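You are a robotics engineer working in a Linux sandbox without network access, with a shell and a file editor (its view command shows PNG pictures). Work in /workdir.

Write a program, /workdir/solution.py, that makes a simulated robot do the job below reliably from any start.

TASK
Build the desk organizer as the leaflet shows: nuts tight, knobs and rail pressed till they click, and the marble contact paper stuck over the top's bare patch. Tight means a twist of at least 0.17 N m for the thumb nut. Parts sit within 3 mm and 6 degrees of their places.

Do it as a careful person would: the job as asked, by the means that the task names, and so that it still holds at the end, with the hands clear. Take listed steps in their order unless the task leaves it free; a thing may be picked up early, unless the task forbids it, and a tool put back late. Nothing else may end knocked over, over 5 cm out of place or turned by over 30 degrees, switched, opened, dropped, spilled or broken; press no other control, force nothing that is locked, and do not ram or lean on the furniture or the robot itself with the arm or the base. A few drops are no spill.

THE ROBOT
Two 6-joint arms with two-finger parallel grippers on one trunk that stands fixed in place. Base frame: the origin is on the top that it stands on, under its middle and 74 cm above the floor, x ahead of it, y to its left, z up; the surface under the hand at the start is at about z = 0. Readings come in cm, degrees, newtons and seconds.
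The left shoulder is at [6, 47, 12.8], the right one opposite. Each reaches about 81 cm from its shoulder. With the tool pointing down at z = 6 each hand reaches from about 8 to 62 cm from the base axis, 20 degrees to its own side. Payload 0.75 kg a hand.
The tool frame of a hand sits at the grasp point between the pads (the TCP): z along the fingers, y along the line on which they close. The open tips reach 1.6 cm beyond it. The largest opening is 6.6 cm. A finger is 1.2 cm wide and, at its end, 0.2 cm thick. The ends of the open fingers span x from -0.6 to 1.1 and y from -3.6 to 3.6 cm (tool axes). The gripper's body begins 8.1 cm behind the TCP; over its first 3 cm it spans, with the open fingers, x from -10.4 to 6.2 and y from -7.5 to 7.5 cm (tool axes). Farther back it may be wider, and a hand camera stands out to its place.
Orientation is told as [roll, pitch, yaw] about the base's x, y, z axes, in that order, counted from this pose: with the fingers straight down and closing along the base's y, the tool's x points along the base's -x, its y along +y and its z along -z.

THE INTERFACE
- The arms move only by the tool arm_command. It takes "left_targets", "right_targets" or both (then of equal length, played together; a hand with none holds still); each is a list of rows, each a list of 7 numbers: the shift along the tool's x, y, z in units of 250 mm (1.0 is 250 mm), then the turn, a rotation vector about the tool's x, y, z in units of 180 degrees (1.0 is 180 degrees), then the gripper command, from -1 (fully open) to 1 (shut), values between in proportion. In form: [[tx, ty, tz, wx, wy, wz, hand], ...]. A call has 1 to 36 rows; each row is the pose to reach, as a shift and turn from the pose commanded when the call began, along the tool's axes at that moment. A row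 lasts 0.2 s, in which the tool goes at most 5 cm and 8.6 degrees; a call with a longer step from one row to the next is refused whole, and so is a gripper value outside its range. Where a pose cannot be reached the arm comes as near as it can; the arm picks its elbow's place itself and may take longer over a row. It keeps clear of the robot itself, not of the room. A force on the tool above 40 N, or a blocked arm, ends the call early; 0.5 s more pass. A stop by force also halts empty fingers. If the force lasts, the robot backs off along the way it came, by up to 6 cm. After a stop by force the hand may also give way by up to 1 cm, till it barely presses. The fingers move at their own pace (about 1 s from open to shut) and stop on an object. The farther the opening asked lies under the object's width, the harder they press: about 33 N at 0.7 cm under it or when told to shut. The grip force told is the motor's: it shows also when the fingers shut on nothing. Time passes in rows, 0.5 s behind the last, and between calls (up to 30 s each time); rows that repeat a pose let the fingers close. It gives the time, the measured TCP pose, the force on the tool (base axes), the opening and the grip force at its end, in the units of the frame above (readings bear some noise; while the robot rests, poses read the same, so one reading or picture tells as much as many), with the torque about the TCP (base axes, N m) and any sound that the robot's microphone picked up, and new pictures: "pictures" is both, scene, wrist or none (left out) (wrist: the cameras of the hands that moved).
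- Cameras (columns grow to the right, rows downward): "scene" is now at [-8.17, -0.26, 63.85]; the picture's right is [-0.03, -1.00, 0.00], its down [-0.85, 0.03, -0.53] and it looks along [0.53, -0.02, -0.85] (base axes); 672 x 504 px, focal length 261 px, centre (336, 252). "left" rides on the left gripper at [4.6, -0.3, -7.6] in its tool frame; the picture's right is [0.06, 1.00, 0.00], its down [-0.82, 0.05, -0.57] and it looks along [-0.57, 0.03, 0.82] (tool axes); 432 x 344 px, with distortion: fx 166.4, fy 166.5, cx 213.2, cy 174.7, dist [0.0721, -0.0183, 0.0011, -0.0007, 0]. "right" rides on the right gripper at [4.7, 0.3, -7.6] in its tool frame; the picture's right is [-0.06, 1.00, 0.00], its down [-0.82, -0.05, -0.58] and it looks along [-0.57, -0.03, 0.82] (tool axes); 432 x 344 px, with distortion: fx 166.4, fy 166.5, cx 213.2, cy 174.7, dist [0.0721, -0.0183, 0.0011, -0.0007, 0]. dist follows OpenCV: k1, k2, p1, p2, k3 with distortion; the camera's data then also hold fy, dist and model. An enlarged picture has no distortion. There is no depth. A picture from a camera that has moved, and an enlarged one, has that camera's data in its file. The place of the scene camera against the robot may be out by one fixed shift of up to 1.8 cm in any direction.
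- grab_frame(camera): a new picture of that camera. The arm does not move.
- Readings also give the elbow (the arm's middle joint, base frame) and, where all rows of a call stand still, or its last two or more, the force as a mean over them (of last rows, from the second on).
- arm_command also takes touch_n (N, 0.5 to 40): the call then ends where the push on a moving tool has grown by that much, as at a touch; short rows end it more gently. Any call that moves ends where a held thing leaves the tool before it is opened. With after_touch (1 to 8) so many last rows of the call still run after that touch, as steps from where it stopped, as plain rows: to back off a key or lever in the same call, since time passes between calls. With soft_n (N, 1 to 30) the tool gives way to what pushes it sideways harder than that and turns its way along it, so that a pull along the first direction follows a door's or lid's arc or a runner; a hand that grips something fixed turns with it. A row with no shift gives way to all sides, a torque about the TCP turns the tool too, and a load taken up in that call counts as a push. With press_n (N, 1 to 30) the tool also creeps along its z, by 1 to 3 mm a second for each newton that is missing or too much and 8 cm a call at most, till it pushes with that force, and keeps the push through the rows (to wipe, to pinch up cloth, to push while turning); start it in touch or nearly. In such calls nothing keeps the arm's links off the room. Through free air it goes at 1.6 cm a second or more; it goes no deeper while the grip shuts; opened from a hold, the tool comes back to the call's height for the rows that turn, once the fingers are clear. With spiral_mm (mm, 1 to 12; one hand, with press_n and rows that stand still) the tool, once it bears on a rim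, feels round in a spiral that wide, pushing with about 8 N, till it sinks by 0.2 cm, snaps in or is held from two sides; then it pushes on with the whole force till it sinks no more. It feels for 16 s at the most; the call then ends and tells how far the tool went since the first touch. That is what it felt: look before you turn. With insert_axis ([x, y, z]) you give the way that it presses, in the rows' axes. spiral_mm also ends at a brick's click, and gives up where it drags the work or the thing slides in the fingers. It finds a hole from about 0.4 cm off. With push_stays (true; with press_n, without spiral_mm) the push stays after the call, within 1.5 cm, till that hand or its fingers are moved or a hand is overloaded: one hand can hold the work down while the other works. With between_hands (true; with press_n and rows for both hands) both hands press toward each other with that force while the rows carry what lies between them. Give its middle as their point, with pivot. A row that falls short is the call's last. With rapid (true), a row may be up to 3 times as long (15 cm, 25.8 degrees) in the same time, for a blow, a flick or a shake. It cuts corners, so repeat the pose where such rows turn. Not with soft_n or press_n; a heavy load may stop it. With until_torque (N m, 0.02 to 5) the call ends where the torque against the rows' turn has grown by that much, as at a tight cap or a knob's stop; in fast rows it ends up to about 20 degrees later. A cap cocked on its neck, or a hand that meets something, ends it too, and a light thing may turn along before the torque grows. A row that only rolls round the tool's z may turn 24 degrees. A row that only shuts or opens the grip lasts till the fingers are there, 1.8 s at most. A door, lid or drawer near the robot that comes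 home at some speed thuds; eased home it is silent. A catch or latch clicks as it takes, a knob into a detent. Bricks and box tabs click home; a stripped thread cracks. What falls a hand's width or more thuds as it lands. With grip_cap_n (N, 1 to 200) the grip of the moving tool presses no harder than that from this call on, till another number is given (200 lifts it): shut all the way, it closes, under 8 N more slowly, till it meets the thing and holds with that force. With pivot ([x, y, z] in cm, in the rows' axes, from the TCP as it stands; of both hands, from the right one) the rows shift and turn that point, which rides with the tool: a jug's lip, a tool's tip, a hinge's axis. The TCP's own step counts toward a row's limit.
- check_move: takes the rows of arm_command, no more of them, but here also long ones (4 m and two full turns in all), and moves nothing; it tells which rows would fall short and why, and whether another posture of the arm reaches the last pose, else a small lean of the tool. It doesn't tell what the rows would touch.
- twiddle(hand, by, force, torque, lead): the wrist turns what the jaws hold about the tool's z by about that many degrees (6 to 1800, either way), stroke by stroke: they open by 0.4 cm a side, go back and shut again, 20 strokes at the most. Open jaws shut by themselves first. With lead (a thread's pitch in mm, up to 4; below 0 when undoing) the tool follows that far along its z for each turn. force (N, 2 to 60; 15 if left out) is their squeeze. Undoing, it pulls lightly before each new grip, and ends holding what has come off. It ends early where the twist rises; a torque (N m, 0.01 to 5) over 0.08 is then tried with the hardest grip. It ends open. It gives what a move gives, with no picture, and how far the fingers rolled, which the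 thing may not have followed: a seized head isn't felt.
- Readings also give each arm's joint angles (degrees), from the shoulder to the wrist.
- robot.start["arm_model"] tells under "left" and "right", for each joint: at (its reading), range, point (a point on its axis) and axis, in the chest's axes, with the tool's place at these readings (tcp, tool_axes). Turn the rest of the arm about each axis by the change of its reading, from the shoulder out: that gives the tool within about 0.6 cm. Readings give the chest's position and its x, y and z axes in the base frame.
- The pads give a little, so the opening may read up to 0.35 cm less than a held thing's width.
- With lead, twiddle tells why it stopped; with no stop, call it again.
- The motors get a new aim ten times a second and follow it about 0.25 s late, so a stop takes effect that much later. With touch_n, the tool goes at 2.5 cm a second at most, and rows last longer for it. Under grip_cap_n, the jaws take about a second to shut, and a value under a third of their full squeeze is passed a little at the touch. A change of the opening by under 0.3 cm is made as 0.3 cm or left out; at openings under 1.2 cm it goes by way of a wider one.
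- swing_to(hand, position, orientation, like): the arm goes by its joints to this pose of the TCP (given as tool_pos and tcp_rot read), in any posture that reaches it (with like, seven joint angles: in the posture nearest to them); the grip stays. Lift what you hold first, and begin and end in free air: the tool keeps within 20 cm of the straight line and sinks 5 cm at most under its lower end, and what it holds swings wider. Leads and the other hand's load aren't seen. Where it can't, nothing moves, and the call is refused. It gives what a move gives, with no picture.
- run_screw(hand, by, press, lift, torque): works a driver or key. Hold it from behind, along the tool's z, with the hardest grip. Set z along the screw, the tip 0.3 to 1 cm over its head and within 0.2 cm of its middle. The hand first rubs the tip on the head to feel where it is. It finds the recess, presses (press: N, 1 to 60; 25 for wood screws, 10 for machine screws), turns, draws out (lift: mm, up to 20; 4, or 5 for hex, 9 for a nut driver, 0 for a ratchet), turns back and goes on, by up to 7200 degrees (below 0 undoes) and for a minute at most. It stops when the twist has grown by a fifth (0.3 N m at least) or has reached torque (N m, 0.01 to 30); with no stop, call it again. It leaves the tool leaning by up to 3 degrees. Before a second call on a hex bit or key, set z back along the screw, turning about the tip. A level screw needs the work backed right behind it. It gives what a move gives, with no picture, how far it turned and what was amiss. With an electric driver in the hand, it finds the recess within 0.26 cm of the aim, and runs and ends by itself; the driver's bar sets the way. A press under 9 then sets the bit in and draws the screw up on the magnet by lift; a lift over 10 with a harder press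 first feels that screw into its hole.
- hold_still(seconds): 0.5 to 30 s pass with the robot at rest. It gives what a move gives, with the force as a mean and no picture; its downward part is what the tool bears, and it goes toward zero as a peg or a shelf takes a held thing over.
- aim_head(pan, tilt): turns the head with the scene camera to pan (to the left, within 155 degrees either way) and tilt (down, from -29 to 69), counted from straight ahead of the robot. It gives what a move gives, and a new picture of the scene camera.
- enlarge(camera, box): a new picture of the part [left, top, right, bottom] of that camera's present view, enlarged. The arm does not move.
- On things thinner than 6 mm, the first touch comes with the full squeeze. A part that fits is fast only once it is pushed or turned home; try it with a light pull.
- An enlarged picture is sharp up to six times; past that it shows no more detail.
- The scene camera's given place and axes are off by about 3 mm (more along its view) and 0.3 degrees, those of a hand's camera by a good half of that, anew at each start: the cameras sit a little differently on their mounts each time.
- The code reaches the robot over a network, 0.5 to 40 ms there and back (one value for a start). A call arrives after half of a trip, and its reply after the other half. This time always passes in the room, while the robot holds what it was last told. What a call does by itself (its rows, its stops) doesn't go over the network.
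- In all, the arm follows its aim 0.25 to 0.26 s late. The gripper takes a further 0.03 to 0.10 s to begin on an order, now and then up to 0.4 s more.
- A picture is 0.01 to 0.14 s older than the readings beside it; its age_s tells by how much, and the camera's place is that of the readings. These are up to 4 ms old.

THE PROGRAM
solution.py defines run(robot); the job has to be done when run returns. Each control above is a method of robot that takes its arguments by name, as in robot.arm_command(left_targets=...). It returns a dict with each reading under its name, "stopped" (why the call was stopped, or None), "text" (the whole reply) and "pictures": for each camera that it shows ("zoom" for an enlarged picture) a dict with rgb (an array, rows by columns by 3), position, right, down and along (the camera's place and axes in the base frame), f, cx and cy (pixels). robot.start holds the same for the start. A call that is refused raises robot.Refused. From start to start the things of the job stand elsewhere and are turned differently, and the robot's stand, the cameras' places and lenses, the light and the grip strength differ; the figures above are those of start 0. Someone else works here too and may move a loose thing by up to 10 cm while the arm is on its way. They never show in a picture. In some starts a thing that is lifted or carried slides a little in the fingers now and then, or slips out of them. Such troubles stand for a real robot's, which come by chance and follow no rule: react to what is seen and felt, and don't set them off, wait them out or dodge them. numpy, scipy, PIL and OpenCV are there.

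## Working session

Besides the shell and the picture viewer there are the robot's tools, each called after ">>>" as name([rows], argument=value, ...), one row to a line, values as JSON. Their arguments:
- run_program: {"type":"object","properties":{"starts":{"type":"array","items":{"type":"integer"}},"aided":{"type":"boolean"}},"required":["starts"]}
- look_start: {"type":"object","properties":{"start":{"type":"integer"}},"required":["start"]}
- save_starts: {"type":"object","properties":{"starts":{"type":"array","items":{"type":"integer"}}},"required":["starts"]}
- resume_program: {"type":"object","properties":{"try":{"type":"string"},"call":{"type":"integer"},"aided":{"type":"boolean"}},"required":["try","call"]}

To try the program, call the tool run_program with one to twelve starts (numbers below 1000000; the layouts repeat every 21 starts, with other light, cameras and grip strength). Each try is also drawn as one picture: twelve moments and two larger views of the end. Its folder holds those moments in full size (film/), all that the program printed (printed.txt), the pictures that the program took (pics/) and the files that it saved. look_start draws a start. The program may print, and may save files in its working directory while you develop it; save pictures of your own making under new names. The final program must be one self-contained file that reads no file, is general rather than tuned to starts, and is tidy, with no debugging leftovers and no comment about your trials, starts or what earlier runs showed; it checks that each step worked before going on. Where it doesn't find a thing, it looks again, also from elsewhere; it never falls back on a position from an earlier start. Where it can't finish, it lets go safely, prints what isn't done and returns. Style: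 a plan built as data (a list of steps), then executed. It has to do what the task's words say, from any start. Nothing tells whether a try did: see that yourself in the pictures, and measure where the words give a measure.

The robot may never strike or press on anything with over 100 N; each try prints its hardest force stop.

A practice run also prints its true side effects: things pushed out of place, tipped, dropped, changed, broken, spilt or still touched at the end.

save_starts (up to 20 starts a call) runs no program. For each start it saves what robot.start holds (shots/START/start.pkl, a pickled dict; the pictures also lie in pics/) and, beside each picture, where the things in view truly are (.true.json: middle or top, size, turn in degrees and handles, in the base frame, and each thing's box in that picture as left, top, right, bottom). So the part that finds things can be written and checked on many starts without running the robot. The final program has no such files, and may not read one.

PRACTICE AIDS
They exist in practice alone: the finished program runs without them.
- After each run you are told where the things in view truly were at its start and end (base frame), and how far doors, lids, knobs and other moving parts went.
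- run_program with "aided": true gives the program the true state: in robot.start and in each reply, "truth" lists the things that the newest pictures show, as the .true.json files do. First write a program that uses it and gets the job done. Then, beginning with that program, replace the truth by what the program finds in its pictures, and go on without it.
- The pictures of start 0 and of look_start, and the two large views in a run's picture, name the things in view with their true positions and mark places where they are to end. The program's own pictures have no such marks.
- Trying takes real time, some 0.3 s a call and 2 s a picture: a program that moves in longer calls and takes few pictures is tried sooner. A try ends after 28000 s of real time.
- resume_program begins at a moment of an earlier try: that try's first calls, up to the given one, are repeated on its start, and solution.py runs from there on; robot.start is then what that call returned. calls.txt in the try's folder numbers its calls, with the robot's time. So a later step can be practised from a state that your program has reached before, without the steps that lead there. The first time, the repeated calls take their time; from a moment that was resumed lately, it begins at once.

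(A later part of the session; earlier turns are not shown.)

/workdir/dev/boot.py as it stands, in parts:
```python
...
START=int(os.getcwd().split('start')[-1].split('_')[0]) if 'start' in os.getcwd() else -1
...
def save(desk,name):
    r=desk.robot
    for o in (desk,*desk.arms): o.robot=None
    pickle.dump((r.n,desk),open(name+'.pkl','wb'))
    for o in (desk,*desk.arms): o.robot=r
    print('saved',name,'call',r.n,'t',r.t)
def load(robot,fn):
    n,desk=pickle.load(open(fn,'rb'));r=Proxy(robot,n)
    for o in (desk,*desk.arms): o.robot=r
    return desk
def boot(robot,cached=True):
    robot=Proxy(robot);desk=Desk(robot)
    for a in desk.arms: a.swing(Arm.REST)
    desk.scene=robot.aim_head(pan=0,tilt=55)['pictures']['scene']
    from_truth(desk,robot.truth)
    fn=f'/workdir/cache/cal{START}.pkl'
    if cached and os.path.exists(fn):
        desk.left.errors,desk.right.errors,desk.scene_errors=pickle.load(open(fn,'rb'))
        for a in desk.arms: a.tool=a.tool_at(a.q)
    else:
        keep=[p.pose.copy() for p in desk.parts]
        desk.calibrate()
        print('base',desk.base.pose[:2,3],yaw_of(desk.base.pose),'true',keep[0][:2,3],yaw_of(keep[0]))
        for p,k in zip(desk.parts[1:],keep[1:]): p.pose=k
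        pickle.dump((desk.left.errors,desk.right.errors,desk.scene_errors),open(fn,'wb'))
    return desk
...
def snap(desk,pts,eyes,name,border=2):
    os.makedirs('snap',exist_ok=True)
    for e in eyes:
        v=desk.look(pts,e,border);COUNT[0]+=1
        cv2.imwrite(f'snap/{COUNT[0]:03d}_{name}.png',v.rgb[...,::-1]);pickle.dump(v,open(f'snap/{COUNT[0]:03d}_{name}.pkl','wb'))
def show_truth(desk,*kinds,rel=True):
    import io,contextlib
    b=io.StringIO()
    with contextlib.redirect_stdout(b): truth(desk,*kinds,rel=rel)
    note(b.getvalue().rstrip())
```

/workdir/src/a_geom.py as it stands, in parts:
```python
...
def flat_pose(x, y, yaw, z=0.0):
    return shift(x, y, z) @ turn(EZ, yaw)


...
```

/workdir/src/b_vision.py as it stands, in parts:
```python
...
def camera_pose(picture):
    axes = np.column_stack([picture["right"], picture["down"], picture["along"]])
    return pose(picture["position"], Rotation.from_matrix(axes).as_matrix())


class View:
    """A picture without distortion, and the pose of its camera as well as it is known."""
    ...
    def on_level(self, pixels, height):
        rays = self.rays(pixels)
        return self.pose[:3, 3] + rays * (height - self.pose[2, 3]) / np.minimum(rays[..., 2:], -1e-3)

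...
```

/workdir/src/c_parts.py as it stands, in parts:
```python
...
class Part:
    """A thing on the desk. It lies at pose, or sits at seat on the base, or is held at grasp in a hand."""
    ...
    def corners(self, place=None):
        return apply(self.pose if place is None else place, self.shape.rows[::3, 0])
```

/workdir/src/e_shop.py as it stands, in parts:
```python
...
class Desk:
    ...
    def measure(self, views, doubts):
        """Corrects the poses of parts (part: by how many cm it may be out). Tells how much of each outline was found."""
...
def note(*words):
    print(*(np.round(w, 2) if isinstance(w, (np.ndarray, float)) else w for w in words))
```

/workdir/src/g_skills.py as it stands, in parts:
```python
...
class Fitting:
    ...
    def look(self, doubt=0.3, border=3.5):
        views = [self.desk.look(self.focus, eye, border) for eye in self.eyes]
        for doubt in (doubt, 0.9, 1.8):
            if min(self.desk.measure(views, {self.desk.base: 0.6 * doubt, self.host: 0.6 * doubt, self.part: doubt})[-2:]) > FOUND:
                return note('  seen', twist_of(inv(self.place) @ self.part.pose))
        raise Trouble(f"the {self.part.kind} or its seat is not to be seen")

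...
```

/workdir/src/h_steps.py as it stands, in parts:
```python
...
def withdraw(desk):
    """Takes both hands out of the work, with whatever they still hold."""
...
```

```bash
cd /workdir; cat src/h_steps.py; cat dev/fake.py dev/util.py dev/ed.py notes.sh mont.py
```

```text
from g_skills import *


# ----------------------------------------------------------------------------
# The steps of the leaflet.
# ----------------------------------------------------------------------------

def best_base_pose(desk):
    """Where the base had best stand so that the arms can bring every part to it."""
    model = copy.copy(desk)
    model.base, roof = Part("base", desk.base.pose), Part("top", np.eye(4), TOP_SEAT)
    model.parts = furniture = desk.of_kind("rack", "stand", "block")
    places, halves = zip(*model.blocks(), *desk.fixtures)
    jobs = [(step, part, all_stops(model, part, Site([part.pose]), desk.arms, 9.0))
            for step in PLAN if step.skill in (fit_wall, fit_top, lay_paper, fit_rail) for part in desk.of_kind(step.kind)[:1]]

    def guess(T):
        room = distances(desk.base.corners(T), places, halves).min()
        return norm([(T[0, 3] - 30) / 5, (T[1, 3] - 1) / 8]) + 2 * ramp(room, 2.5, 0) ** 2 + 30 * (room < 0.7)

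    def trial(T):
        model.parts = [*furniture, model.base, roof]
        model.set_base(T)
        knobs = [all_stops(model, Part("knob", np.eye(4)), seat_site("knob", T @ step.seat), desk.arms, 0.0)
                 for step in PLAN if step.skill is fit_knob]
        costs = [stops[0].cost if stops else 25 for stops in knobs]
        for step, part, takes in jobs:
            model.parts = [*furniture, model.base] + [roof] * (step.kind not in PANELS)
            costs.append(min(direct_leg(model, part, takes, seat_site(step.kind, T @ step.seat))[0], 9 if step.kind == "rail" else 25))
        note('trial', T[:2, 3], yaw_of(T), np.array(costs))
        return sum(costs) + (0 if T is desk.base.pose else 4 + guess(T) / 2 + abs(yaw_of(T) + 90) / 20)

    options = [(trial(desk.base.pose) + 20 * (abs(wrap(yaw_of(desk.base.pose) + 70)) > 45), desk.base.pose)]
    for yaw in (-90, -75, -60, -45) if options[0][0] > 16 else ():
        T = min((flat_pose(x, y, yaw) for x in range(18, 35) for y in range(-12, 9)), key=guess)
        options.append((trial(T), T))
    return min(options, key=lambda option: option[0])[1]


def set_out_base(desk, kind, _seat):
    target = best_base_pose(desk)
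    if target is not desk.base.pose:
        set_down(desk, *fetch(desk, kind, seat_site(kind, target)))
    for arm in desk.arms:
        retire(desk, arm)
    if desk.measure([desk.look(desk.base.corners(), border=2)], {desk.base: 1.5})[0] < FOUND:
        raise Trouble("the base is not where it was put")


def fit_wall(desk, kind, seat):
    """Dips one corner into the slot, slides it into the slot's corner, and stands the panel up."""
    job = Fitting(desk, kind, desk.base, seat)
    arm, part, half = job.arm, job.part, SHAPES[kind].boxes[0][1]
    arm.move(job.tool(shift(z=1.8)), rest=1)
    job.watch(part.corners(np.eye(4)), arm.tool[:3, 1])
    outward = apply(inv(job.place), arm.kin.shoulder)[1] if kind == "upright" else job.seat[1, 1]
    signs = np.array([-1 if apply(job.stop.hold.tool, PAD)[0] > 0.5 else 1, np.sign(outward), 1])
    corner = half * signs * [1, 1, -1]

    def tipped(x, y, z, lean, dip):
        return (pose(signs * [x, y, z + SLOT_DEPTH]) @ turn_about(corner, EY, signs[0] * dip * 4.7 / half[0])
                @ turn_about(corner, EX, -signs[1] * lean))

    inset, upright = -0.6 * half[1], 0 if kind == "upright" else -0.8
    for beyond in (0.2, 0.35, 0.1):
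        job.look(0.8)
        job.line_up(tipped(-0.25, inset, 0.25, 12, 3), 0.06, point=corner)
        way = [(-0.25, inset, -0.25, 12, 3)] * 2 + [(beyond, inset, -0.3, 12, 3)] * 2 + [(beyond, inset, -0.3, 12, 0)]
        way += [(beyond - 0.05, 0.15, -0.35, 10, 0)] * 2 + [(beyond / 3, 0.12, -0.6, 0, 0), (0, 0, -0.85, 0, 0), (0, 0, -0.7, upright, 0)]
        arm.move(*(job.tool(tipped(*point)) for point in way), speed=2)
        note('  down', job.offset(corner), job.offset(corner * [-1, 1, 1]))
        job.release(shift(z=0.1))
        arm.grip(arm.hold.width + 0.6)
        job.look(0.4)
        if job.offset()[2] < 0.15:
            job.let_go(inv(job.place) @ part.pose)
            return
        arm.grip(0.0)
        part.seat, part.grasp, arm.held = None, twist(twist_of(inv(arm.tool) @ part.pose @ arm.hold.tool) * [1, 0, 1, 0, 1, 0]) @ inv(arm.hold.tool), part
        arm.move(lifted(arm.tool, 1.5), rest=1, speed=4)
    raise Trouble(f"the {kind} does not go into its slot")


def fit_top(desk, kind, seat):
    """Threads the top onto the studs, front edge down, and lets it slide off the fingers."""
    job = Fitting(desk, kind, desk.base, seat)
    job.arm.move(job.tool(shift(z=3.0) @ turn(EX, 8)), rest=1)
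    job.watch(job.part.corners(shift(z=1.1)), EZ)
    job.eyes = [job.helper, None] if job.helper in job.eyes else [None]
    for doubt in (0.8, 0.3):
        job.look(doubt)
        job.line_up(shift(z=2.1) @ turn(EX, 8), 0.05, 0.3)
    job.arm.move(job.tool(shift(z=1.45) @ turn(EX, 8)), job.tool(shift(z=1.15) @ turn(EX, 10)), speed=2)
    job.let_go()
    job.look(0.4)
    check_seat(desk, job.part, job.place)


def true_back(desk, kind, seat):
    """The back panel leans in its slot till the nuts clamp it: a fingertip stands it upright."""
    back = desk.seated(kind, seat)
    desk.put(back, desk.base.pose @ seat)
    outward = desk.base.pose[:3, 1]
    stop = reach_for(desk, back, [hold for x in (-5, 0, 5) for hold in touches([x, 0.2, 0.7], -EY, (45, 55, 65))], [pose(2 * outward)], lead=pose(outward))
    arm = stop.arm
    arm.move(pose(1.5 * outward) @ stop.tool, rest=1)
    desk.measure([desk.look(desk.base.corners(), eye) for eye in (arm, None)], {desk.base: 0.6})
    SNAP(desk, back.corners(), [arm], 'back')
    T = pose(-0.08 * outward) @ back.pose @ stop.hold.tool
    arm.move(pose(0.3 * outward) @ T, speed=2)
    arm.settle(T, TIP, tolerance(outward, 0.3, 0.04, 2), 3)
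    arm.move(pose(1.5 * outward) @ T, arm.exit, speed=5)


def wind(desk, arm, strokes):
    """Turns the nut between the fingers clockwise, stroke by stroke. Tells whether it came up tight."""
    middle = arm.tool
    try:
        for _ in range(strokes):
            arm.grip(HOLDS["nut"][0].opening)
            arm.roll(-160 - arm.kin.sense * arm.q[5])
            arm.settle(frame(middle[:3, 3], -EZ, arm.tool[:3, 1]), np.zeros(3), tolerance(EZ, 0.12, 0.15, 1.5), 2)
            if arm.grip(0.0, grip_cap_n=15) < 2:
                raise Trouble("the fingers missed the nut")
            middle = lifted(middle, -0.07)
            for _ in range(4):
                reply = arm.roll(80, 14, until_torque=0.25)
                note('  roll', arm.name, arm.q[5], reply['stopped'], reply[arm.name + '_torque'], reply[arm.name + '_grasp_force'], arm.tool[:3, 3], arm.heard)
                if reply["stopped"] or abs(reply[arm.name + '_torque'][2]) > 0.36:
                    TRUTH(desk, 'nut', 'top')
                    return True
            TRUTH(desk, 'nut', 'top')
        return False
    finally:
        arm.grip(arm.opening, grip_cap_n=200)


def start_nut(desk, kind, seat):
    """Sets a nut on its stud and runs it most of the way down; one nut tightened alone would lever the top up."""
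    job = Fitting(desk, kind, desk.base, seat)
    job.hover(STUD_TOP - ROOF + 0.2, border=5)
    job.feel_in(STUD_TOP - ROOF, 0.3)
    job.release(shift(z=0.2))
    wind(desk, job.arm, 4)
    job.let_go(shift(z=0.2))
    job.look(0.4, 5)
    check_seat(desk, job.part, job.place, 0.45)


def tighten_nuts(desk, kind, _seat):
    """Each hand takes a nut, and holds the organizer by it while the other one turns."""
    nuts = sorted(desk.of_kind(kind), key=lambda nut: -nut.pose[1, 3])
    for arm in desk.arms:
        retire(desk, arm)
    for arm, nut in zip(desk.arms, nuts):
        desk.put(nut, pose(nut.pose[:3, 3]))
        stop = reach_for(desk, nut, HOLDS[kind][:1], arms=[arm])
        desk.measure([desk.look(nut.corners(), eye, 5) for eye in (arm, None)], {desk.base: 0.5, nut: 0.5})
        T = frame(nut.pose[:3, 3] + 2.2 * EZ, -EZ, stop.tool[:3, 1])
        arm.move(T, speed=4)
        arm.settle(T, np.zeros(3), tolerance(EZ, 0.06, 0.1, 1.0))
        arm.grip(0.0)
    for arm in desk.arms * 2:
        start = arm.q[5]
        if not wind(desk, arm, 6):
            raise Trouble("a nut does not come up tight")
        arm.grip(HOLDS[kind][0].opening)
        arm.roll(arm.kin.sense * (start - arm.q[5]))
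        arm.grip(0.0)
    for arm in desk.arms:
        arm.hold = HOLDS[kind][0]
        let_go(arm)


def lay_paper(desk, kind, seat):
    """Lets the sheet hang, sets its far edge down beyond the patch, and lays it over that edge like a page."""
    job = Fitting(desk, kind, desk.of_kind("top")[0], inv(TOP_SEAT) @ seat)
    arm = job.arm
    arm.move(job.tool(page(65, 1.5)), rest=2)
    job.watch(job.part.corners(page(65, 0.5)), job.place[:3, 1])
    job.eyes = [job.helper, None] if job.helper in job.eyes else [None]
    for doubt in (1.2, 0.4):
        job.look(doubt)
        job.line_up(page(65, 0.5), 0.05, 0.3, PAPER_EDGE)
    flat = job.place @ arm.hold.tool
    bend = twist_of(inv(job.tool()) @ flat)
    for angles in ((65, 55, 45), (30, 20, 12, 8)):
        arm.move(*(job.tool(page(angle)) @ twist(bend * ramp(angle, 45, 8) * (1 - 8 / PAPER_PITCH)) for angle in angles), speed=4)
        SNAP(desk, job.focus, [arm, job.helper], 'lay')
    job.release()
    arm.exit = None
    arm.opening = 0.7
    arm.move(lifted(arm.tool, 0.3), rest=3)
    arm.move(pose(-3.5 * unit(arm.tool[:3, 2] * [1, 1, 0])) @ arm.tool, speed=4)
    job.focus = job.part.corners()
    job.look(0.6)


def smooth_paper(desk, kind, seat):
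    """Dabs the sheet down all over, from the middle outwards."""
    paper, top = desk.of_kind(kind)[0], desk.of_kind("top")[0]
    axes, seat = top.pose[:3, :3], inv(TOP_SEAT) @ seat
    stop = reach_for(desk, top, touches(seat[:3, 3], -EZ, (0, 12, 24)), [pose(axes @ [x, 3.5, 1]) for x in (-7.5, 7.5)])
    arm = stop.arm
    desk.measure([desk.look(top.corners(), eye) for eye in (arm, None)], {desk.base: 0.6, top: 0.6})
    columns = [*np.linspace(0, 6.8, 5), *np.linspace(-1.7, -6.8, 4)]
    for column in columns:
        spots = [pose(axes @ [column, y, 0]) @ top.pose @ stop.hold.tool for y in np.linspace(3, -3, 4)]
        arm.move(*(lifted(T, height) for T in spots for height in (0.6, 0.6, -0.4, -0.4, 0.6)), speed=9)
    arm.move(arm.exit, rest=1)
    desk.measure([desk.look(top.corners(), eye) for eye in (arm, None)], {desk.base: 0.4, top: 0.4, paper: 0.6})
    check_seat(desk, paper, top.pose @ seat)


def fit_rail(desk, kind, seat):
    job = Fitting(desk, kind, desk.of_kind("top")[0], inv(TOP_SEAT) @ seat)
    job.hover(PEG + 0.2, angle=0.25)
    job.feel_in(PEG, 0.22, wiggle=0.6)
    press(job.arm, PAD, -EZ, (8, 14, 20))
    job.arm.settle(job.arm.tool, PAD, np.eye(6))
    job.look()
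    job.let_go(inv(job.place) @ job.part.pose)


def fit_drawer(desk, kind, seat):
    """Steers one back corner into the bay, then the other, and slides the drawer in as far as the fingers allow."""
    job = Fitting(desk, kind, desk.base, seat)
    arm, corner = job.arm, np.array([3.5, 0, -4.85])
    arm.move(job.tool(shift(0, 0.5, 11.2)), rest=1)
    job.watch(job.part.corners(shift(z=8)), EZ)
    job.look(0.8)

    def steered(x, z, yaw):
        return shift(x, 0.3, z) @ turn_about(corner, EY, yaw)

    job.line_up(steered(-0.2, 10.1, 5), 0.06, point=corner)
    job.look()
    way = [(-0.2, 9.3, 5)] * 2 + [(0.15, 9.3, 5)] * 2 + [(0.15, 8.3, 4), (0.05, 7.3, 0)]
    end = (inv(job.place) @ job.stop.place)[2, 3]
    arm.move(*(job.tool(steered(*point)) for point in way), speed=2.5)
    job.look(0.4)
    if job.offset()[2] > 8.2:
        raise Trouble("the drawer caught on its bay")
    arm.move(job.tool(shift(0, 0.15, end)), speed=4)
    job.let_go(shift(z=job.offset()[2]))


def shut_drawer(desk, kind, seat):
    """Pushes with the fingertips: upright while the drawer is far out, then slanting to get under the top's edge."""
    drawer, outward = desk.seated(kind, seat), -desk.base.pose[:3, 1]
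    for height, leans, stages in ((1.2, (70, 85), (2.0,)), (-1.3, (40, 50, 60), (0.5, 0.0, -0.15, -0.4))):
        out = gap(drawer.seat, seat)[0]
        if out < stages[-1] + 1 and len(stages) == 1:
            continue
        way = [pose((max(stages[-1], 0) - out) * outward), pose(outward)]
        stop = reach_for(desk, drawer, touches([0, height, 4.85], -EZ, leans), way, lead=pose(outward))
        arm = stop.arm
        arm.move(pose(outward) @ stop.tool)
        for short in stages:
            desk.measure([desk.look(drawer.corners(), eye, 6) for eye in (arm, None)], {desk.base: 0.5, drawer: 0.7})
            note('  drawer out', twist_of(inv(seat) @ drawer.seat))
            if (inv(seat) @ drawer.seat)[2, 3] < 0.15:
                break
            T = desk.base.pose @ seat @ shift(z=short) @ stop.hold.tool
            arm.move(T, T, pose(outward) @ T, speed=3)
            desk.put(drawer, desk.base.pose @ seat @ shift(z=max(short, 0) + 0.1))
        arm.move(arm.tool @ shift(z=-3))
    check_seat(desk, drawer, desk.base.pose @ seat, 0.5)


def fit_knob(desk, kind, seat):
    """Presses a knob into a drawer while the other hand holds the organizer down."""
    drawer, top = desk.seated("drawer", seat), desk.of_kind("top")[0]
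    job = Fitting(desk, kind, drawer, shift(z=4.85 - PEG))
    job.hover(PEG + 0.25, angle=1.0)
    stop = reach_for(desk, top, touches([seat[0, 3] - MIDDLE, 0.5, 0.4], -EZ, (0, 15, 30)), arms=[job.helper])
    job.helper.move(lifted(stop.tool, -0.1), speed=3)
    job.helper.push(TIP, -22 * EZ)
    job.eyes = [job.arm, None, job.helper]
    job.look()
    job.line_up(shift(z=PEG + 0.2), 0.035, 1.0)
    job.feel_in(PEG, 0.2)
    snapped = press(job.arm, job.part.grasp[:3, 3], -job.place[:3, 2], (5, 8, 11, 14, 17))
    job.arm.push(job.part.grasp[:3, 3], 0 * EZ)
    job.look()
    if not snapped:
        raise Trouble("the knob did not click")
    job.let_go()
    job.helper.move(job.helper.exit)


def fit_cup(desk, kind, seat):
    job = Fitting(desk, kind, desk.base, seat)
    job.hover(DECK - seat[2, 3] + 0.2)
    job.feel_in(DECK - seat[2, 3], 0.25)
    job.let_go()
    job.look()
    check_seat(desk, job.part, job.place)


# ----------------------------------------------------------------------------
# The plan, and its execution.
# ----------------------------------------------------------------------------

@dataclass
class Step:
    name: str
    skill: object
    kind: str
    seat: np.ndarray = None


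def build_plan():
    sides = (("left", -1), ("right", 1))
    back, paper, rail = shift(MIDDLE, 4.9, 3.8), shift(MIDDLE, PATCH_Y, ROOF), shift(MIDDLE, RAIL_Y, ROOF - PEG)
    bays = [(side, shift(MIDDLE + 4 * k, -0.2, DECK + 2.35) @ turn(EX, 90)) for side, k in sides]
    return [
        Step("set out the base", set_out_base, "base"),
        *(Step(f"fit the {side} upright", fit_wall, "upright", flat_pose(MIDDLE + 8 * k, -0.4, 90, 3.8))
          for side, k in (("left", -1), ("middle", 0), ("right", 1))),
        Step("fit the back panel", fit_wall, "back", back),
        Step("lay the top on", fit_top, "top", shift(MIDDLE, 0, ROOF - 0.4)),
        Step("stand the back panel upright", true_back, "back", back),
        *(Step(f"start the {side} nut", start_nut, "nut", shift(MIDDLE + k * STUD_X, 0, ROOF)) for side, k in sides),
        Step("tighten the nuts", tighten_nuts, "nut"),
        Step("lay the paper over the patch", lay_paper, "paper", paper),
        Step("press the paper down", smooth_paper, "paper", paper),
        Step("press the rail in", fit_rail, "rail", rail),
        *(Step(f"{verb} the {side} drawer in", skill, "drawer", bay)
          for side, bay in bays for verb, skill in (("slide", fit_drawer), ("push", shut_drawer))),
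        *(Step(f"press the {side} knob in", fit_knob, "knob", bay @ shift(z=4.85 - PEG)) for side, bay in bays),
        Step("set the tall cup in", fit_cup, "tall cup", shift(12.5, 2.9, 1.0)),
        Step("set the short cup in", fit_cup, "short cup", shift(12.5, -2.9, 1.0)),
    ]


PLAN = build_plan()


def withdraw(desk):
    """Takes both hands out of the work, with whatever they still hold."""
    for arm in desk.arms:
        if arm.held and arm.width < arm.hold.width - 0.35:
            arm.held = None
        if not arm.held and arm.width > 0.2:
            arm.grip(min(arm.width + 1.2, OPEN))
        if arm.exit is not None:
            with contextlib.suppress(Trouble):
                arm.move(arm.exit, speed=4)
    for arm in sorted(desk.arms, key=lambda arm: -arm.tool[2, 3]) * 2:
        with contextlib.suppress(Trouble):
            retire(desk, arm)


def SNAP(*_):
    pass


TRUTH = SNAP
# kinematic stand-in for the robot: checks planning on the saved layouts
import sys;sys.path.insert(0,'/workdir/dev')
from boot import *
import h_steps,g_skills,f_plan
class Fake:
    class Refused(Exception): pass
    def __init__(s,n):
        s.start=pickle.load(open(f'/workdir/shots/{n}/start.pkl','rb'));s.t=0;s.state=dict(s.start)
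    def set(s,arm,aim,near):
        s.aims[arm.name]=aim;q=arm.kin.nearest(aim,near)
        if q is None: print('UNREACHABLE aim');q=near
        q=q+arm.sag(q);T=arm.kin.forward(q);h=arm.name
        s.state.update({h+'_tool_pos':T[:3,3],h+'_tcp_rot':Rotation.from_matrix((T@TOOL_DOWN)[:3,:3]).as_euler('xyz',degrees=True),h+'_joint angles':np.insert(q,2,0),'text':'heard: snap','stopped':None})
    def arm_command(s,left_targets=None,right_targets=None,**k):
        arm=s.desk.left if left_targets else s.desk.right;rows=left_targets or right_targets;s.t+=.5+.2*len(rows)
        s.set(arm,s.aims[arm.name]@twist(np.array(rows[-1][:6])*[25,25,25,180,180,180]),arm.goal)
        s.state[arm.name+'_grip_width']=max(arm.opening,s.w.get(arm.name,0) if arm.held or s.picking else 2.4 if 'grip_cap_n' in k else 0)
        s.state[arm.name+'_torque']=[0,0,.5]
        return s.state
    def swing_to(s,hand,position,orientation,like):
        s.set(getattr(s.desk,hand),pose(position,Rotation.from_euler('xyz',orientation,degrees=True).as_matrix())@TOOL_DOWN,np.array(like)[Kinematics.JOINTS]);return s.state
Arm.BAND=Arm.BAND*0
Desk.look=lambda *a,**k:None
Desk.measure=lambda s,v,d:[1.]*len(d)
real=g_skills.pick
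def fpick(desk,part,stop):
    r=desk.robot;r.picking=True;r.w[stop.arm.name]=stop.hold.width-.1
    try: real(desk,part,stop)
    finally: r.picking=False
g_skills.pick=fpick
def layout(n):
    T={}
    for c in ['scene','left','right']:
        for t in json.load(open(f'/workdir/shots/{n}/pics/000_{c}.true.json'))['things']:
            if not any(u['name']==t['name'] and norm(np.subtract(u['centre'],t['centre']))<.5 for u in T.values()): T[len(T)]=t
    T=list(T.values())
    if n==4: T.append(dict(name='drawer knob',centre=[55,-33,1.3],yaw=0,tilt=0,foot_top_z=[0,2]))
    if n==7: T.append(dict(name='thumb nut',centre=[45,-25,1.1],yaw=0,tilt=0,foot_top_z=[0,2]))
    return T
BLOCK={0:(235,99,0),1:(245,89,0),2:(240,120,0),3:(245,124,0),4:(255,132,0),5:(255,98,0),6:(244,69,0),7:(224,112,8),8:(224,132,4),9:(224,152,2),10:(228,128,-30),11:(225,90,0),12:(245,102,-14),13:(194,156,0),14:(212,94,8),15:(235,124,3),16:(238,97,0),17:(231,123,0),18:(251,65,0),19:(234,104,0)}
def make(n):
    r=Fake(n);desk=r.desk=Desk(r);r.aims={};r.w={};r.picking=False
    for a in desk.arms: a.swing(Arm.REST)
    from_truth(desk,layout(n))
    v=View(desk.scene,desk.scene_pose());u=BLOCK[n];p=v.on_level(np.array([u[0]+90,u[1]+110.]),1.8)
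    desk.parts.append(Part('block',flat_pose(p[0],p[1],-90+u[2])))
    return desk
if __name__=='__main__':
    LAST=[];ras=f_plan.all_stops
    def fas(*a): LAST.append(a);return ras(*a)
    for m in (f_plan,g_skills,h_steps): m.all_stops=fas
    verbose='-v' in sys.argv
    for n in [int(a) for a in sys.argv[1:] if a.isdigit()]:
        log=[]
        def nt(*w):
            if verbose and not w[0].startswith(' '): print(*(np.round(x,1) if isinstance(x,(np.ndarray,float)) else x for x in w))
            if w[0]=='leg': log.append(f"{w[1][:4]}{'' if w[2] else '*'}{w[3][0].upper()}{w[4]:.0f}")
            if w[0]=='trial': log.append(f'<{w[1][0]:.0f},{w[1][1]:.0f},{w[2]:.0f}:{w[3].sum():.0f}>')
            if w[0]=='park': log.append('PARK:'+w[1])
            if w[0]=='reach': log.append(f"({w[2][0].upper()}{w[3]:.0f})")
        for m in (e_shop,g_skills,h_steps,f_plan): m.note=nt
        desk=make(n);t0=time.process_time()
        for step in build_plan():
            t=time.process_time()
            try: step.skill(desk,step.kind,step.seat)
            except Exception as e:
                log.append(f'\n   !!{step.name}: {e!r}\n')
                if verbose or not isinstance(e,(Trouble,ValueError)): traceback.print_exc(limit=-4)
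                if '-w' in sys.argv:
                    import why
                    print(step.name,e,'base',desk.base.pose[:2,3],[(p.kind,p.pose[:3,3].round(),round(yaw_of(p.pose))) for p in desk.loose(*SMALL) if p.kind==step.kind or p.kind in str(e)])
                    for a in LAST[-2:]: print(a[1].kind,a[2].places[0][:3,3]);why.why(*a[:4],short=True)
                    break
                for a in desk.arms: a.held=None;a.swing(Arm.REST)
                if step.seat is not None and desk.loose(step.kind):
                    desk.loose(step.kind)[0].seat=step.seat;desk.set_base(desk.base.pose)
            if time.process_time()-t>6: log.append(f'[{time.process_time()-t:.0f}s]')
        print(n,' '.join(l for l in log if not (l[-1] in '0123' and not l[-2].isdigit()) and not (l[0]=='(' and l[-2] in '0123')),f'sim {desk.robot.t:.0f} cpu {time.process_time()-t0:.0f}',flush=True)
import sys,pickle,json,glob,os;sys.path.insert(0,'/workdir/src')
from h_steps import *
np.set_printoptions(precision=3,suppress=True,linewidth=200)
def tool(r,h): return pose(r[h+'_tool_pos'],Rotation.from_euler('xyz',r[h+'_tcp_rot'],degrees=True).as_matrix())@TOOL_DOWN
def draw(ss,x,sc=1,im=None,gain=1):
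    v=ss[0].view
    if im is None: im=cv2.resize(np.clip(v.rgb[...,::-1]*float(gain),0,255).astype(np.uint8),None,fx=sc,fy=sc,interpolation=cv2.INTER_CUBIC).copy()
    for s in ss:
        if not s.count: continue
        uv=(v.pixels(apply(s.relative(x),s.points))+.5)*sc-.5
        for p,t in zip(uv,s.trust): cv2.circle(im,tuple(int(round(a*16)) for a in p),12,(255,255,0) if t>.4 else (0,0,255),-1,cv2.LINE_AA,4)
    return im
def mont(ims,cols,W=None,fn='/workdir/m.png'):
    W=W or 1344//cols; H=int(W*.78)
    out=np.zeros((H*((len(ims)+cols-1)//cols),W*cols,3),np.uint8)
    for k,i in enumerate(ims):
        s=min(H/i.shape[0],W/i.shape[1]); i=cv2.resize(i,None,fx=s,fy=s,interpolation=cv2.INTER_AREA if s<1 else cv2.INTER_CUBIC)[:H,:W]
        out[k//cols*H:k//cols*H+i.shape[0],k%cols*W:k%cols*W+i.shape[1]]=i
    cv2.imwrite(fn,out)
def label(im,t):
    im=np.ascontiguousarray(im);s=im.shape[1]/600
    cv2.putText(im,t,(4,int(22*s)),0,0.7*s,(0,0,0),4);cv2.putText(im,t,(4,int(22*s)),0,0.7*s,(0,255,255),2 if s>.8 else 1);return im
def sub(fn,a,b):
    fn='/workdir/'+(fn if '/' in fn or '.' in fn else 'src/'+fn+'.py')
    s=open(fn).read(); assert s.count(a)==1,(fn,a,s.count(a)); open(fn,'w').write(s.replace(a,b))
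def between(fn,a,b,new):
    fn='/workdir/'+(fn if '/' in fn or '.' in fn else 'src/'+fn+'.py')
    s=open(fn).read(); assert s.count(a)==1,(fn,a,s.count(a)); i=s.index(a); j=s.index(b,i+1) if b else len(s); open(fn,'w').write(s[:i]+new+s[j:])
for d in "$@"; do echo == $d; grep -vE '^cal|^errors|\[fit|^(left|right)_|^chest|^head|measure' runs/$d/notes.txt | sed 's/  */ /g' | cut -c1-220; done
import sys,cv2,numpy as np
# mont.py cols scale files...
cols=int(sys.argv[1]);sc=float(sys.argv[2]);fs=sys.argv[3:]
ims=[cv2.imread(f) for f in fs]
H=max(i.shape[0] for i in ims);W=max(i.shape[1] for i in ims)
out=np.zeros((H*((len(ims)+cols-1)//cols),W*cols,3),np.uint8)
for k,(i,f) in enumerate(zip(ims,fs)):
    s=min(H/i.shape[0],W/i.shape[1]); i=cv2.resize(i,None,fx=s,fy=s,interpolation=cv2.INTER_CUBIC)[:H,:W].copy()
    cv2.putText(i,f.split('/')[-1][:-4],(4,int(14/sc)),0,0.45/sc,(0,255,255),max(1,int(1/sc)))
    out[k//cols*H:k//cols*H+i.shape[0],k%cols*W:k%cols*W+i.shape[1]]=i
cv2.imwrite('/workdir/m.png',cv2.resize(out,None,fx=sc,fy=sc,interpolation=cv2.INTER_AREA))
```

```bash
cd /workdir; cat > solution.py <<'EOF'
import sys;sys.path.insert(0,'/workdir/dev')
from devrun import *
def run(robot): dev_run(robot)
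EOF
cat > dev/devrun.py <<'EOF'
from boot import *
import h_steps,g_skills
h_steps.SNAP=snap;h_steps.TRUTH=show_truth
BLOCK={0:(235,99,0),1:(245,89,0),2:(240,120,0),3:(245,124,0),4:(255,132,0),5:(255,98,0),6:(244,69,0),7:(224,112,8),8:(224,132,4),9:(224,152,2),10:(228,128,-30),11:(225,90,0),12:(245,102,-14),13:(194,156,0),14:(212,94,8),15:(235,124,3),16:(238,97,0),17:(231,123,0),18:(251,65,0),19:(234,104,0)}
def dev_run(robot,resume=None,first=0,last=99,skip=(),stop=True):
    if resume: desk=load(robot,resume)
    else:
        s0=robot.start['pictures']['scene']
        desk=boot(robot)
        v=View(s0,camera_pose(s0));u=BLOCK[START%21];p=v.on_level(np.array([u[0]+90,u[1]+110.]),1.8)
        desk.parts.append(Part('block',flat_pose(p[0],p[1],-90+u[2])))
        b=desk.parts[-1];desk.measure([desk.look(b.corners(),border=3)],{b:2.5})
    for k,step in enumerate(h_steps.PLAN):
        if k<first or k>last or k in skip: continue
        import io,contextlib
        with contextlib.redirect_stdout(io.StringIO()): save(desk,f's{k}')
        e_shop.note(f'#### {k} {step.name} call {desk.robot.n} t {desk.robot.t}')
        for attempt in range(2):
            try:
                step.skill(desk,step.kind,step.seat);ok=True;break
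            except Exception as e:
                ok=False
                print(k,step.name,'FAILED',repr(e)[:150],'call',desk.robot.n);e_shop.note(traceback.format_exc(limit=-3))
                snap(desk,desk.base.corners(),[None],f'fail{k}',6)
                show_truth(desk,step.kind)
                if stop: return
                withdraw(desk)
        show_truth(desk,step.kind,rel=step.kind!='base')
    save(desk,'end')
EOF
python3 -c "
import sys;sys.path.insert(0,'dev')
import devrun
for k,s in enumerate(devrun.PLAN): print(k,s.name)"
```

```text
0 set out the base
1 fit the left upright
2 fit the middle upright
3 fit the right upright
4 fit the back panel
5 lay the top on
6 stand the back panel upright
7 start the left nut
8 start the right nut
9 tighten the nuts
10 lay the paper over the patch
11 press the paper down
12 press the rail in
13 slide the left drawer in
14 push the left drawer in
15 slide the right drawer in
16 push the right drawer in
17 press the left knob in
18 press the right knob in
19 set the tall cup in
20 set the short cup in
```

View /workdir/start0/pics/000_scene.png

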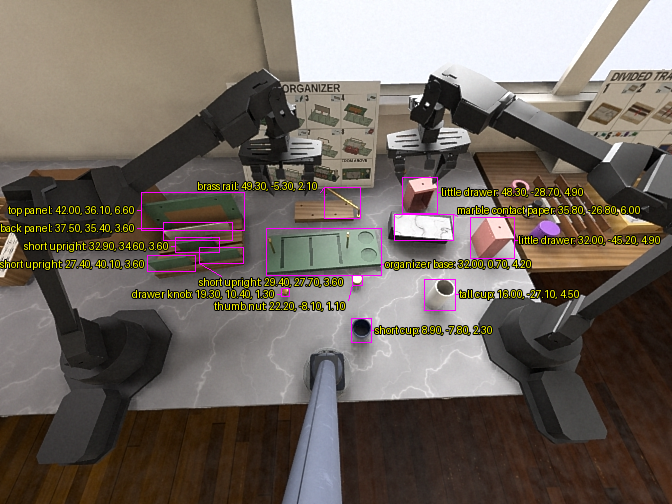

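>>> run_program(starts=[0,3,13,14], aided=true)

```text
start 0: the program ran to its end; ended at 234 s after 188 calls; force stops 0; side effects: none; picture: runs/012_start0/film.png
truly, at the start (base frame, cm): organizer base middle [32.0, 0.7, 4.2], turned -87.0 degrees; short upright middle [27.4, 40.1, 3.6], turned -81.0 degrees; short upright middle [29.4, 27.7, 3.6], turned -81.0 degrees; short upright middle [32.9, 34.6, 3.6], turned -81.0 degrees; back panel middle [37.5, 35.4, 3.6], turned -81.0 degrees; top panel middle [42.0, 36.1, 6.6], turned -81.0 degrees; little drawer middle [48.3, -28.7, 4.9], turned 103.0 degrees; little drawer middle [32.0, -45.2, 4.9], turned -179.0 degrees; tall cup middle [16.0, -27.1, 4.5], turned -104.0 degrees; short cup middle [8.9, -7.8, 2.3], turned -84.0 degrees; marble contact paper middle [35.8, -26.8, 6.0], turned -98.0 degrees; thumb nut middle [22.2, -8.1, 1.1], turned 173.0 degrees; thumb nut middle [63.0, -26.9, 1.1], turned 103.0 degrees; drawer knob middle [53.0, 30.0, 1.3], turned 25.0 degrees; drawer knob middle [19.3, 10.4, 1.3], turned 72.0 degrees; brass rail middle [49.3, -5.3, 2.1], turned 46.0 degrees
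truly, at the end (base frame, cm): organizer base middle [32.1, 0.7, 4.2], turned -87.0 degrees; short upright middle [31.9, -3.9, 3.8], turned -177.0 degrees; short upright middle [31.1, 12.5, 4.1], turned -177.0 degrees; short upright middle [31.6, 4.1, 3.8], turned 3.0 degrees; back panel middle [36.9, 4.3, 3.8], turned -87.0 degrees; top panel middle [32.0, 4.2, 7.8], turned -87.0 degrees; little drawer middle [48.3, -28.7, 4.9], turned 103.0 degrees; little drawer middle [32.0, -45.2, 4.9], turned -179.0 degrees; tall cup middle [16.0, -27.1, 4.5], turned -104.0 degrees; short cup middle [8.9, -7.8, 2.3], turned -84.0 degrees; marble contact paper middle [35.8, -26.8, 6.0], turned -98.0 degrees; thumb nut middle [22.2, -8.1, 1.1], turned 173.0 degrees; thumb nut middle [63.0, -26.9, 1.1], turned 103.0 degrees; drawer knob middle [53.0, 30.0, 1.3], turned 25.0 degrees; drawer knob middle [19.3, 10.4, 1.3], turned 72.0 degrees; brass rail middle [49.3, -5.3, 2.1], turned 46.0 degrees
5 lay the top on FAILED Trouble('the top sits 6 mm and 1 degrees off its place') call 186

start 3: the program ran to its end; ended at 248 s after 172 calls; force stops 0; side effects: organizer leaflet is still touched; picture: runs/012_start3/film.png
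truly, at the start (base frame, cm): organizer base middle [31.5, -1.7, 4.2], turned -88.0 degrees; short upright middle [19.4, 37.2, 3.6], turned -106.0 degrees; short upright middle [16.0, 25.1, 3.6], turned -106.0 degrees; short upright middle [22.1, 29.9, 3.6], turned -106.0 degrees; back panel middle [26.6, 28.6, 3.6], turned -106.0 degrees; top panel middle [31.0, 27.4, 6.6], turned -106.0 degrees; little drawer middle [55.2, -21.9, 4.9], turned 141.0 degrees; little drawer middle [19.9, -41.1, 4.9], turned 102.0 degrees; tall cup middle [34.6, -52.6, 4.5], turned 68.0 degrees; short cup middle [19.3, -14.1, 2.3], turned -174.0 degrees; marble contact paper middle [26.9, -34.3, 6.0], turned -93.0 degrees; thumb nut middle [48.2, -18.3, 1.1], turned -2.0 degrees; thumb nut middle [42.7, -15.9, 1.1], turned -92.0 degrees; drawer knob middle [47.3, 33.3, 1.3], turned 178.0 degrees; drawer knob middle [48.0, 26.1, 1.3], turned 138.0 degrees; brass rail middle [45.4, -2.5, 3.2], turned -91.0 degrees
truly, at the end (base frame, cm): organizer base middle [31.6, -1.7, 4.2], turned -88.0 degrees; short upright middle [30.8, 9.6, 3.8], turned 2.0 degrees; short upright middle [31.0, 1.7, 3.8], turned 2.0 degrees; short upright middle [31.3, -6.4, 3.8], turned -178.0 degrees; back panel middle [39.1, 1.5, 2.0], turned -88.0 degrees; top panel middle [31.5, 1.7, 7.0], turned -88.0 degrees; little drawer middle [55.2, -21.9, 4.9], turned 141.0 degrees; little drawer middle [19.9, -41.1, 4.9], turned 102.0 degrees; tall cup middle [34.6, -52.6, 4.5], turned 68.0 degrees; short cup middle [19.3, -14.1, 2.3], turned -174.0 degrees; marble contact paper middle [26.9, -34.3, 6.0], turned -93.0 degrees; thumb nut middle [48.2, -18.3, 1.1], turned -2.0 degrees; thumb nut middle [42.7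, -15.9, 1.1], turned -92.0 degrees; drawer knob middle [47.3, 33.3, 1.3], turned 178.0 degrees; drawer knob middle [48.0, 26.1, 1.3], turned 138.0 degrees; brass rail middle [45.4, -2.5, 3.2], turned -91.0 degrees
base [31.79  -1.267] -87.38415597042587 true [31.5 -1.7] -88.0
6 stand the back panel upright FAILED Trouble('the back is out of reach') call 170

start 13: the program ran to its end; ended at 301 s after 229 calls; force stops 0; side effects: org nut2 is still touched; picture: runs/012_start13/film.png
truly, at the start (base frame, cm): organizer base middle [28.0, 1.7, 4.2], turned -90.0 degrees; short upright middle [32.2, 39.8, 3.6], turned -98.0 degrees; short upright middle [30.5, 27.3, 3.6], turned -98.0 degrees; short upright middle [35.9, 32.9, 3.6], turned -98.0 degrees; back panel middle [40.5, 32.3, 3.6], turned -98.0 degrees; top panel middle [45.0, 31.7, 6.6], turned -98.0 degrees; little drawer middle [37.7, -43.3, 4.9], turned 107.0 degrees; little drawer middle [57.5, -21.6, 4.9], turned -156.0 degrees; tall cup middle [18.9, -28.2, 4.5], turned -131.0 degrees; short cup middle [23.2, -45.0, 2.3], turned 3.0 degrees; marble contact paper middle [39.4, -28.7, 6.0], turned -81.0 degrees; thumb nut middle [27.4, -17.7, 1.1], turned -162.0 degrees; thumb nut middle [21.1, -35.9, 1.1], turned 21.0 degrees; drawer knob middle [44.6, -9.1, 1.3], turned -157.0 degrees; drawer knob middle [43.2, -13.7, 1.3], turned 177.0 degrees; brass rail middle [46.8, 0.6, 2.1], turned -115.0 degrees
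truly, at the end (base frame, cm): organizer base middle [28.0, 1.2, 4.2], turned -90.0 degrees; short upright middle [27.6, -3.4, 3.8], turned 180.0 degrees; short upright middle [27.5, 13.1, 4.2], turned -180.0 degrees; short upright middle [27.5, 4.5, 3.8], turned 0.0 degrees; back panel middle [33.3, 4.5, 3.8], turned -90.0 degrees; top panel middle [28.0, 4.6, 7.2], turned -90.0 degrees; little drawer middle [37.7, -43.3, 4.9], turned 107.0 degrees; little drawer middle [57.5, -21.6, 4.9], turned -156.0 degrees; tall cup middle [18.9, -28.2, 4.5], turned -131.0 degrees; short cup middle [23.2, -45.0, 2.3], turned 3.0 degrees; marble contact paper middle [39.4, -28.7, 6.0], turned -81.0 degrees; thumb nut middle [27.9, 14.8, 9.0], turned 74.0 degrees; thumb nut middle [28.0, -5.7, 9.2], turned 0.0 degrees; drawer knob middle [44.6, -9.1, 1.3], turned -157.0 degrees; drawer knob middle [43.2, -13.7, 1.3], turned 177.0 degrees; brass rail middle [46.8, 0.6, 2.1], turned -115.0 degrees
8 start the right nut FAILED Trouble('the nut did not find its way in') call 227

start 14: the program ran to its end; ended at 195 s after 144 calls; force stops 0; side effects: none; picture: runs/012_start14/film.png
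truly, at the start (base frame, cm): organizer base middle [31.4, -3.8, 4.2], turned -90.0 degrees; short upright middle [16.4, 35.3, 3.6], turned -88.0 degrees; short upright middle [16.8, 22.7, 3.6], turned -88.0 degrees; short upright middle [21.2, 29.2, 3.6], turned -88.0 degrees; back panel middle [25.8, 29.4, 3.6], turned -88.0 degrees; top panel middle [30.4, 29.5, 6.6], turned -88.0 degrees; little drawer middle [57.6, -33.7, 4.9], turned -129.0 degrees; little drawer middle [32.5, -52.9, 4.9], turned 53.0 degrees; tall cup middle [19.3, -46.9, 4.5], turned 14.0 degrees; short cup middle [17.7, -8.8, 2.3], turned 51.0 degrees; marble contact paper middle [39.7, -31.6, 6.0], turned -74.0 degrees; thumb nut middle [27.5, -38.5, 1.1], turned -134.0 degrees; thumb nut middle [24.8, -31.4, 1.1], turned 79.0 degrees; drawer knob middle [49.8, -28.6, 1.3], turned 179.0 degrees; drawer knob middle [19.4, 8.2, 1.3], turned -71.0 degrees; brass rail middle [45.7, 11.1, 2.1], turned -35.0 degrees
truly, at the end (base frame, cm): organizer base middle [31.4, -3.8, 4.2], turned -90.0 degrees; short upright middle [31.0, 7.6, 3.8], turned 0.0 degrees; short upright middle [31.2, 2.1, 2.0], turned 4.0 degrees; short upright middle [31.3, -8.5, 4.1], turned 0.0 degrees; back panel middle [25.7, 29.4, 3.6], turned -88.0 degrees; top panel middle [30.3, 29.5, 6.6], turned -88.0 degrees; little drawer middle [57.6, -33.7, 4.9], turned -129.0 degrees; little drawer middle [32.5, -52.9, 4.9], turned 53.0 degrees; tall cup middle [19.3, -46.9, 4.5], turned 14.0 degrees; short cup middle [17.7, -8.8, 2.3], turned 51.0 degrees; marble contact paper middle [39.7, -31.6, 6.0], turned -74.0 degrees; thumb nut middle [27.5, -38.5, 1.1], turned -134.0 degrees; thumb nut middle [24.8, -31.4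, 1.1], turned 79.0 degrees; drawer knob middle [19.4, 8.2, 1.3], turned -71.0 degrees; brass rail middle [45.7, 11.1, 2.1], turned -35.0 degrees; peeling block middle [41.5, -31.1, 3.0], turned -74.0 degrees
base [31.233 -3.539] -89.7851566143518 true [31.4 -3.8] -90.0
3 fit the right upright FAILED Trouble('the left arm does not reach that far') call 142
```

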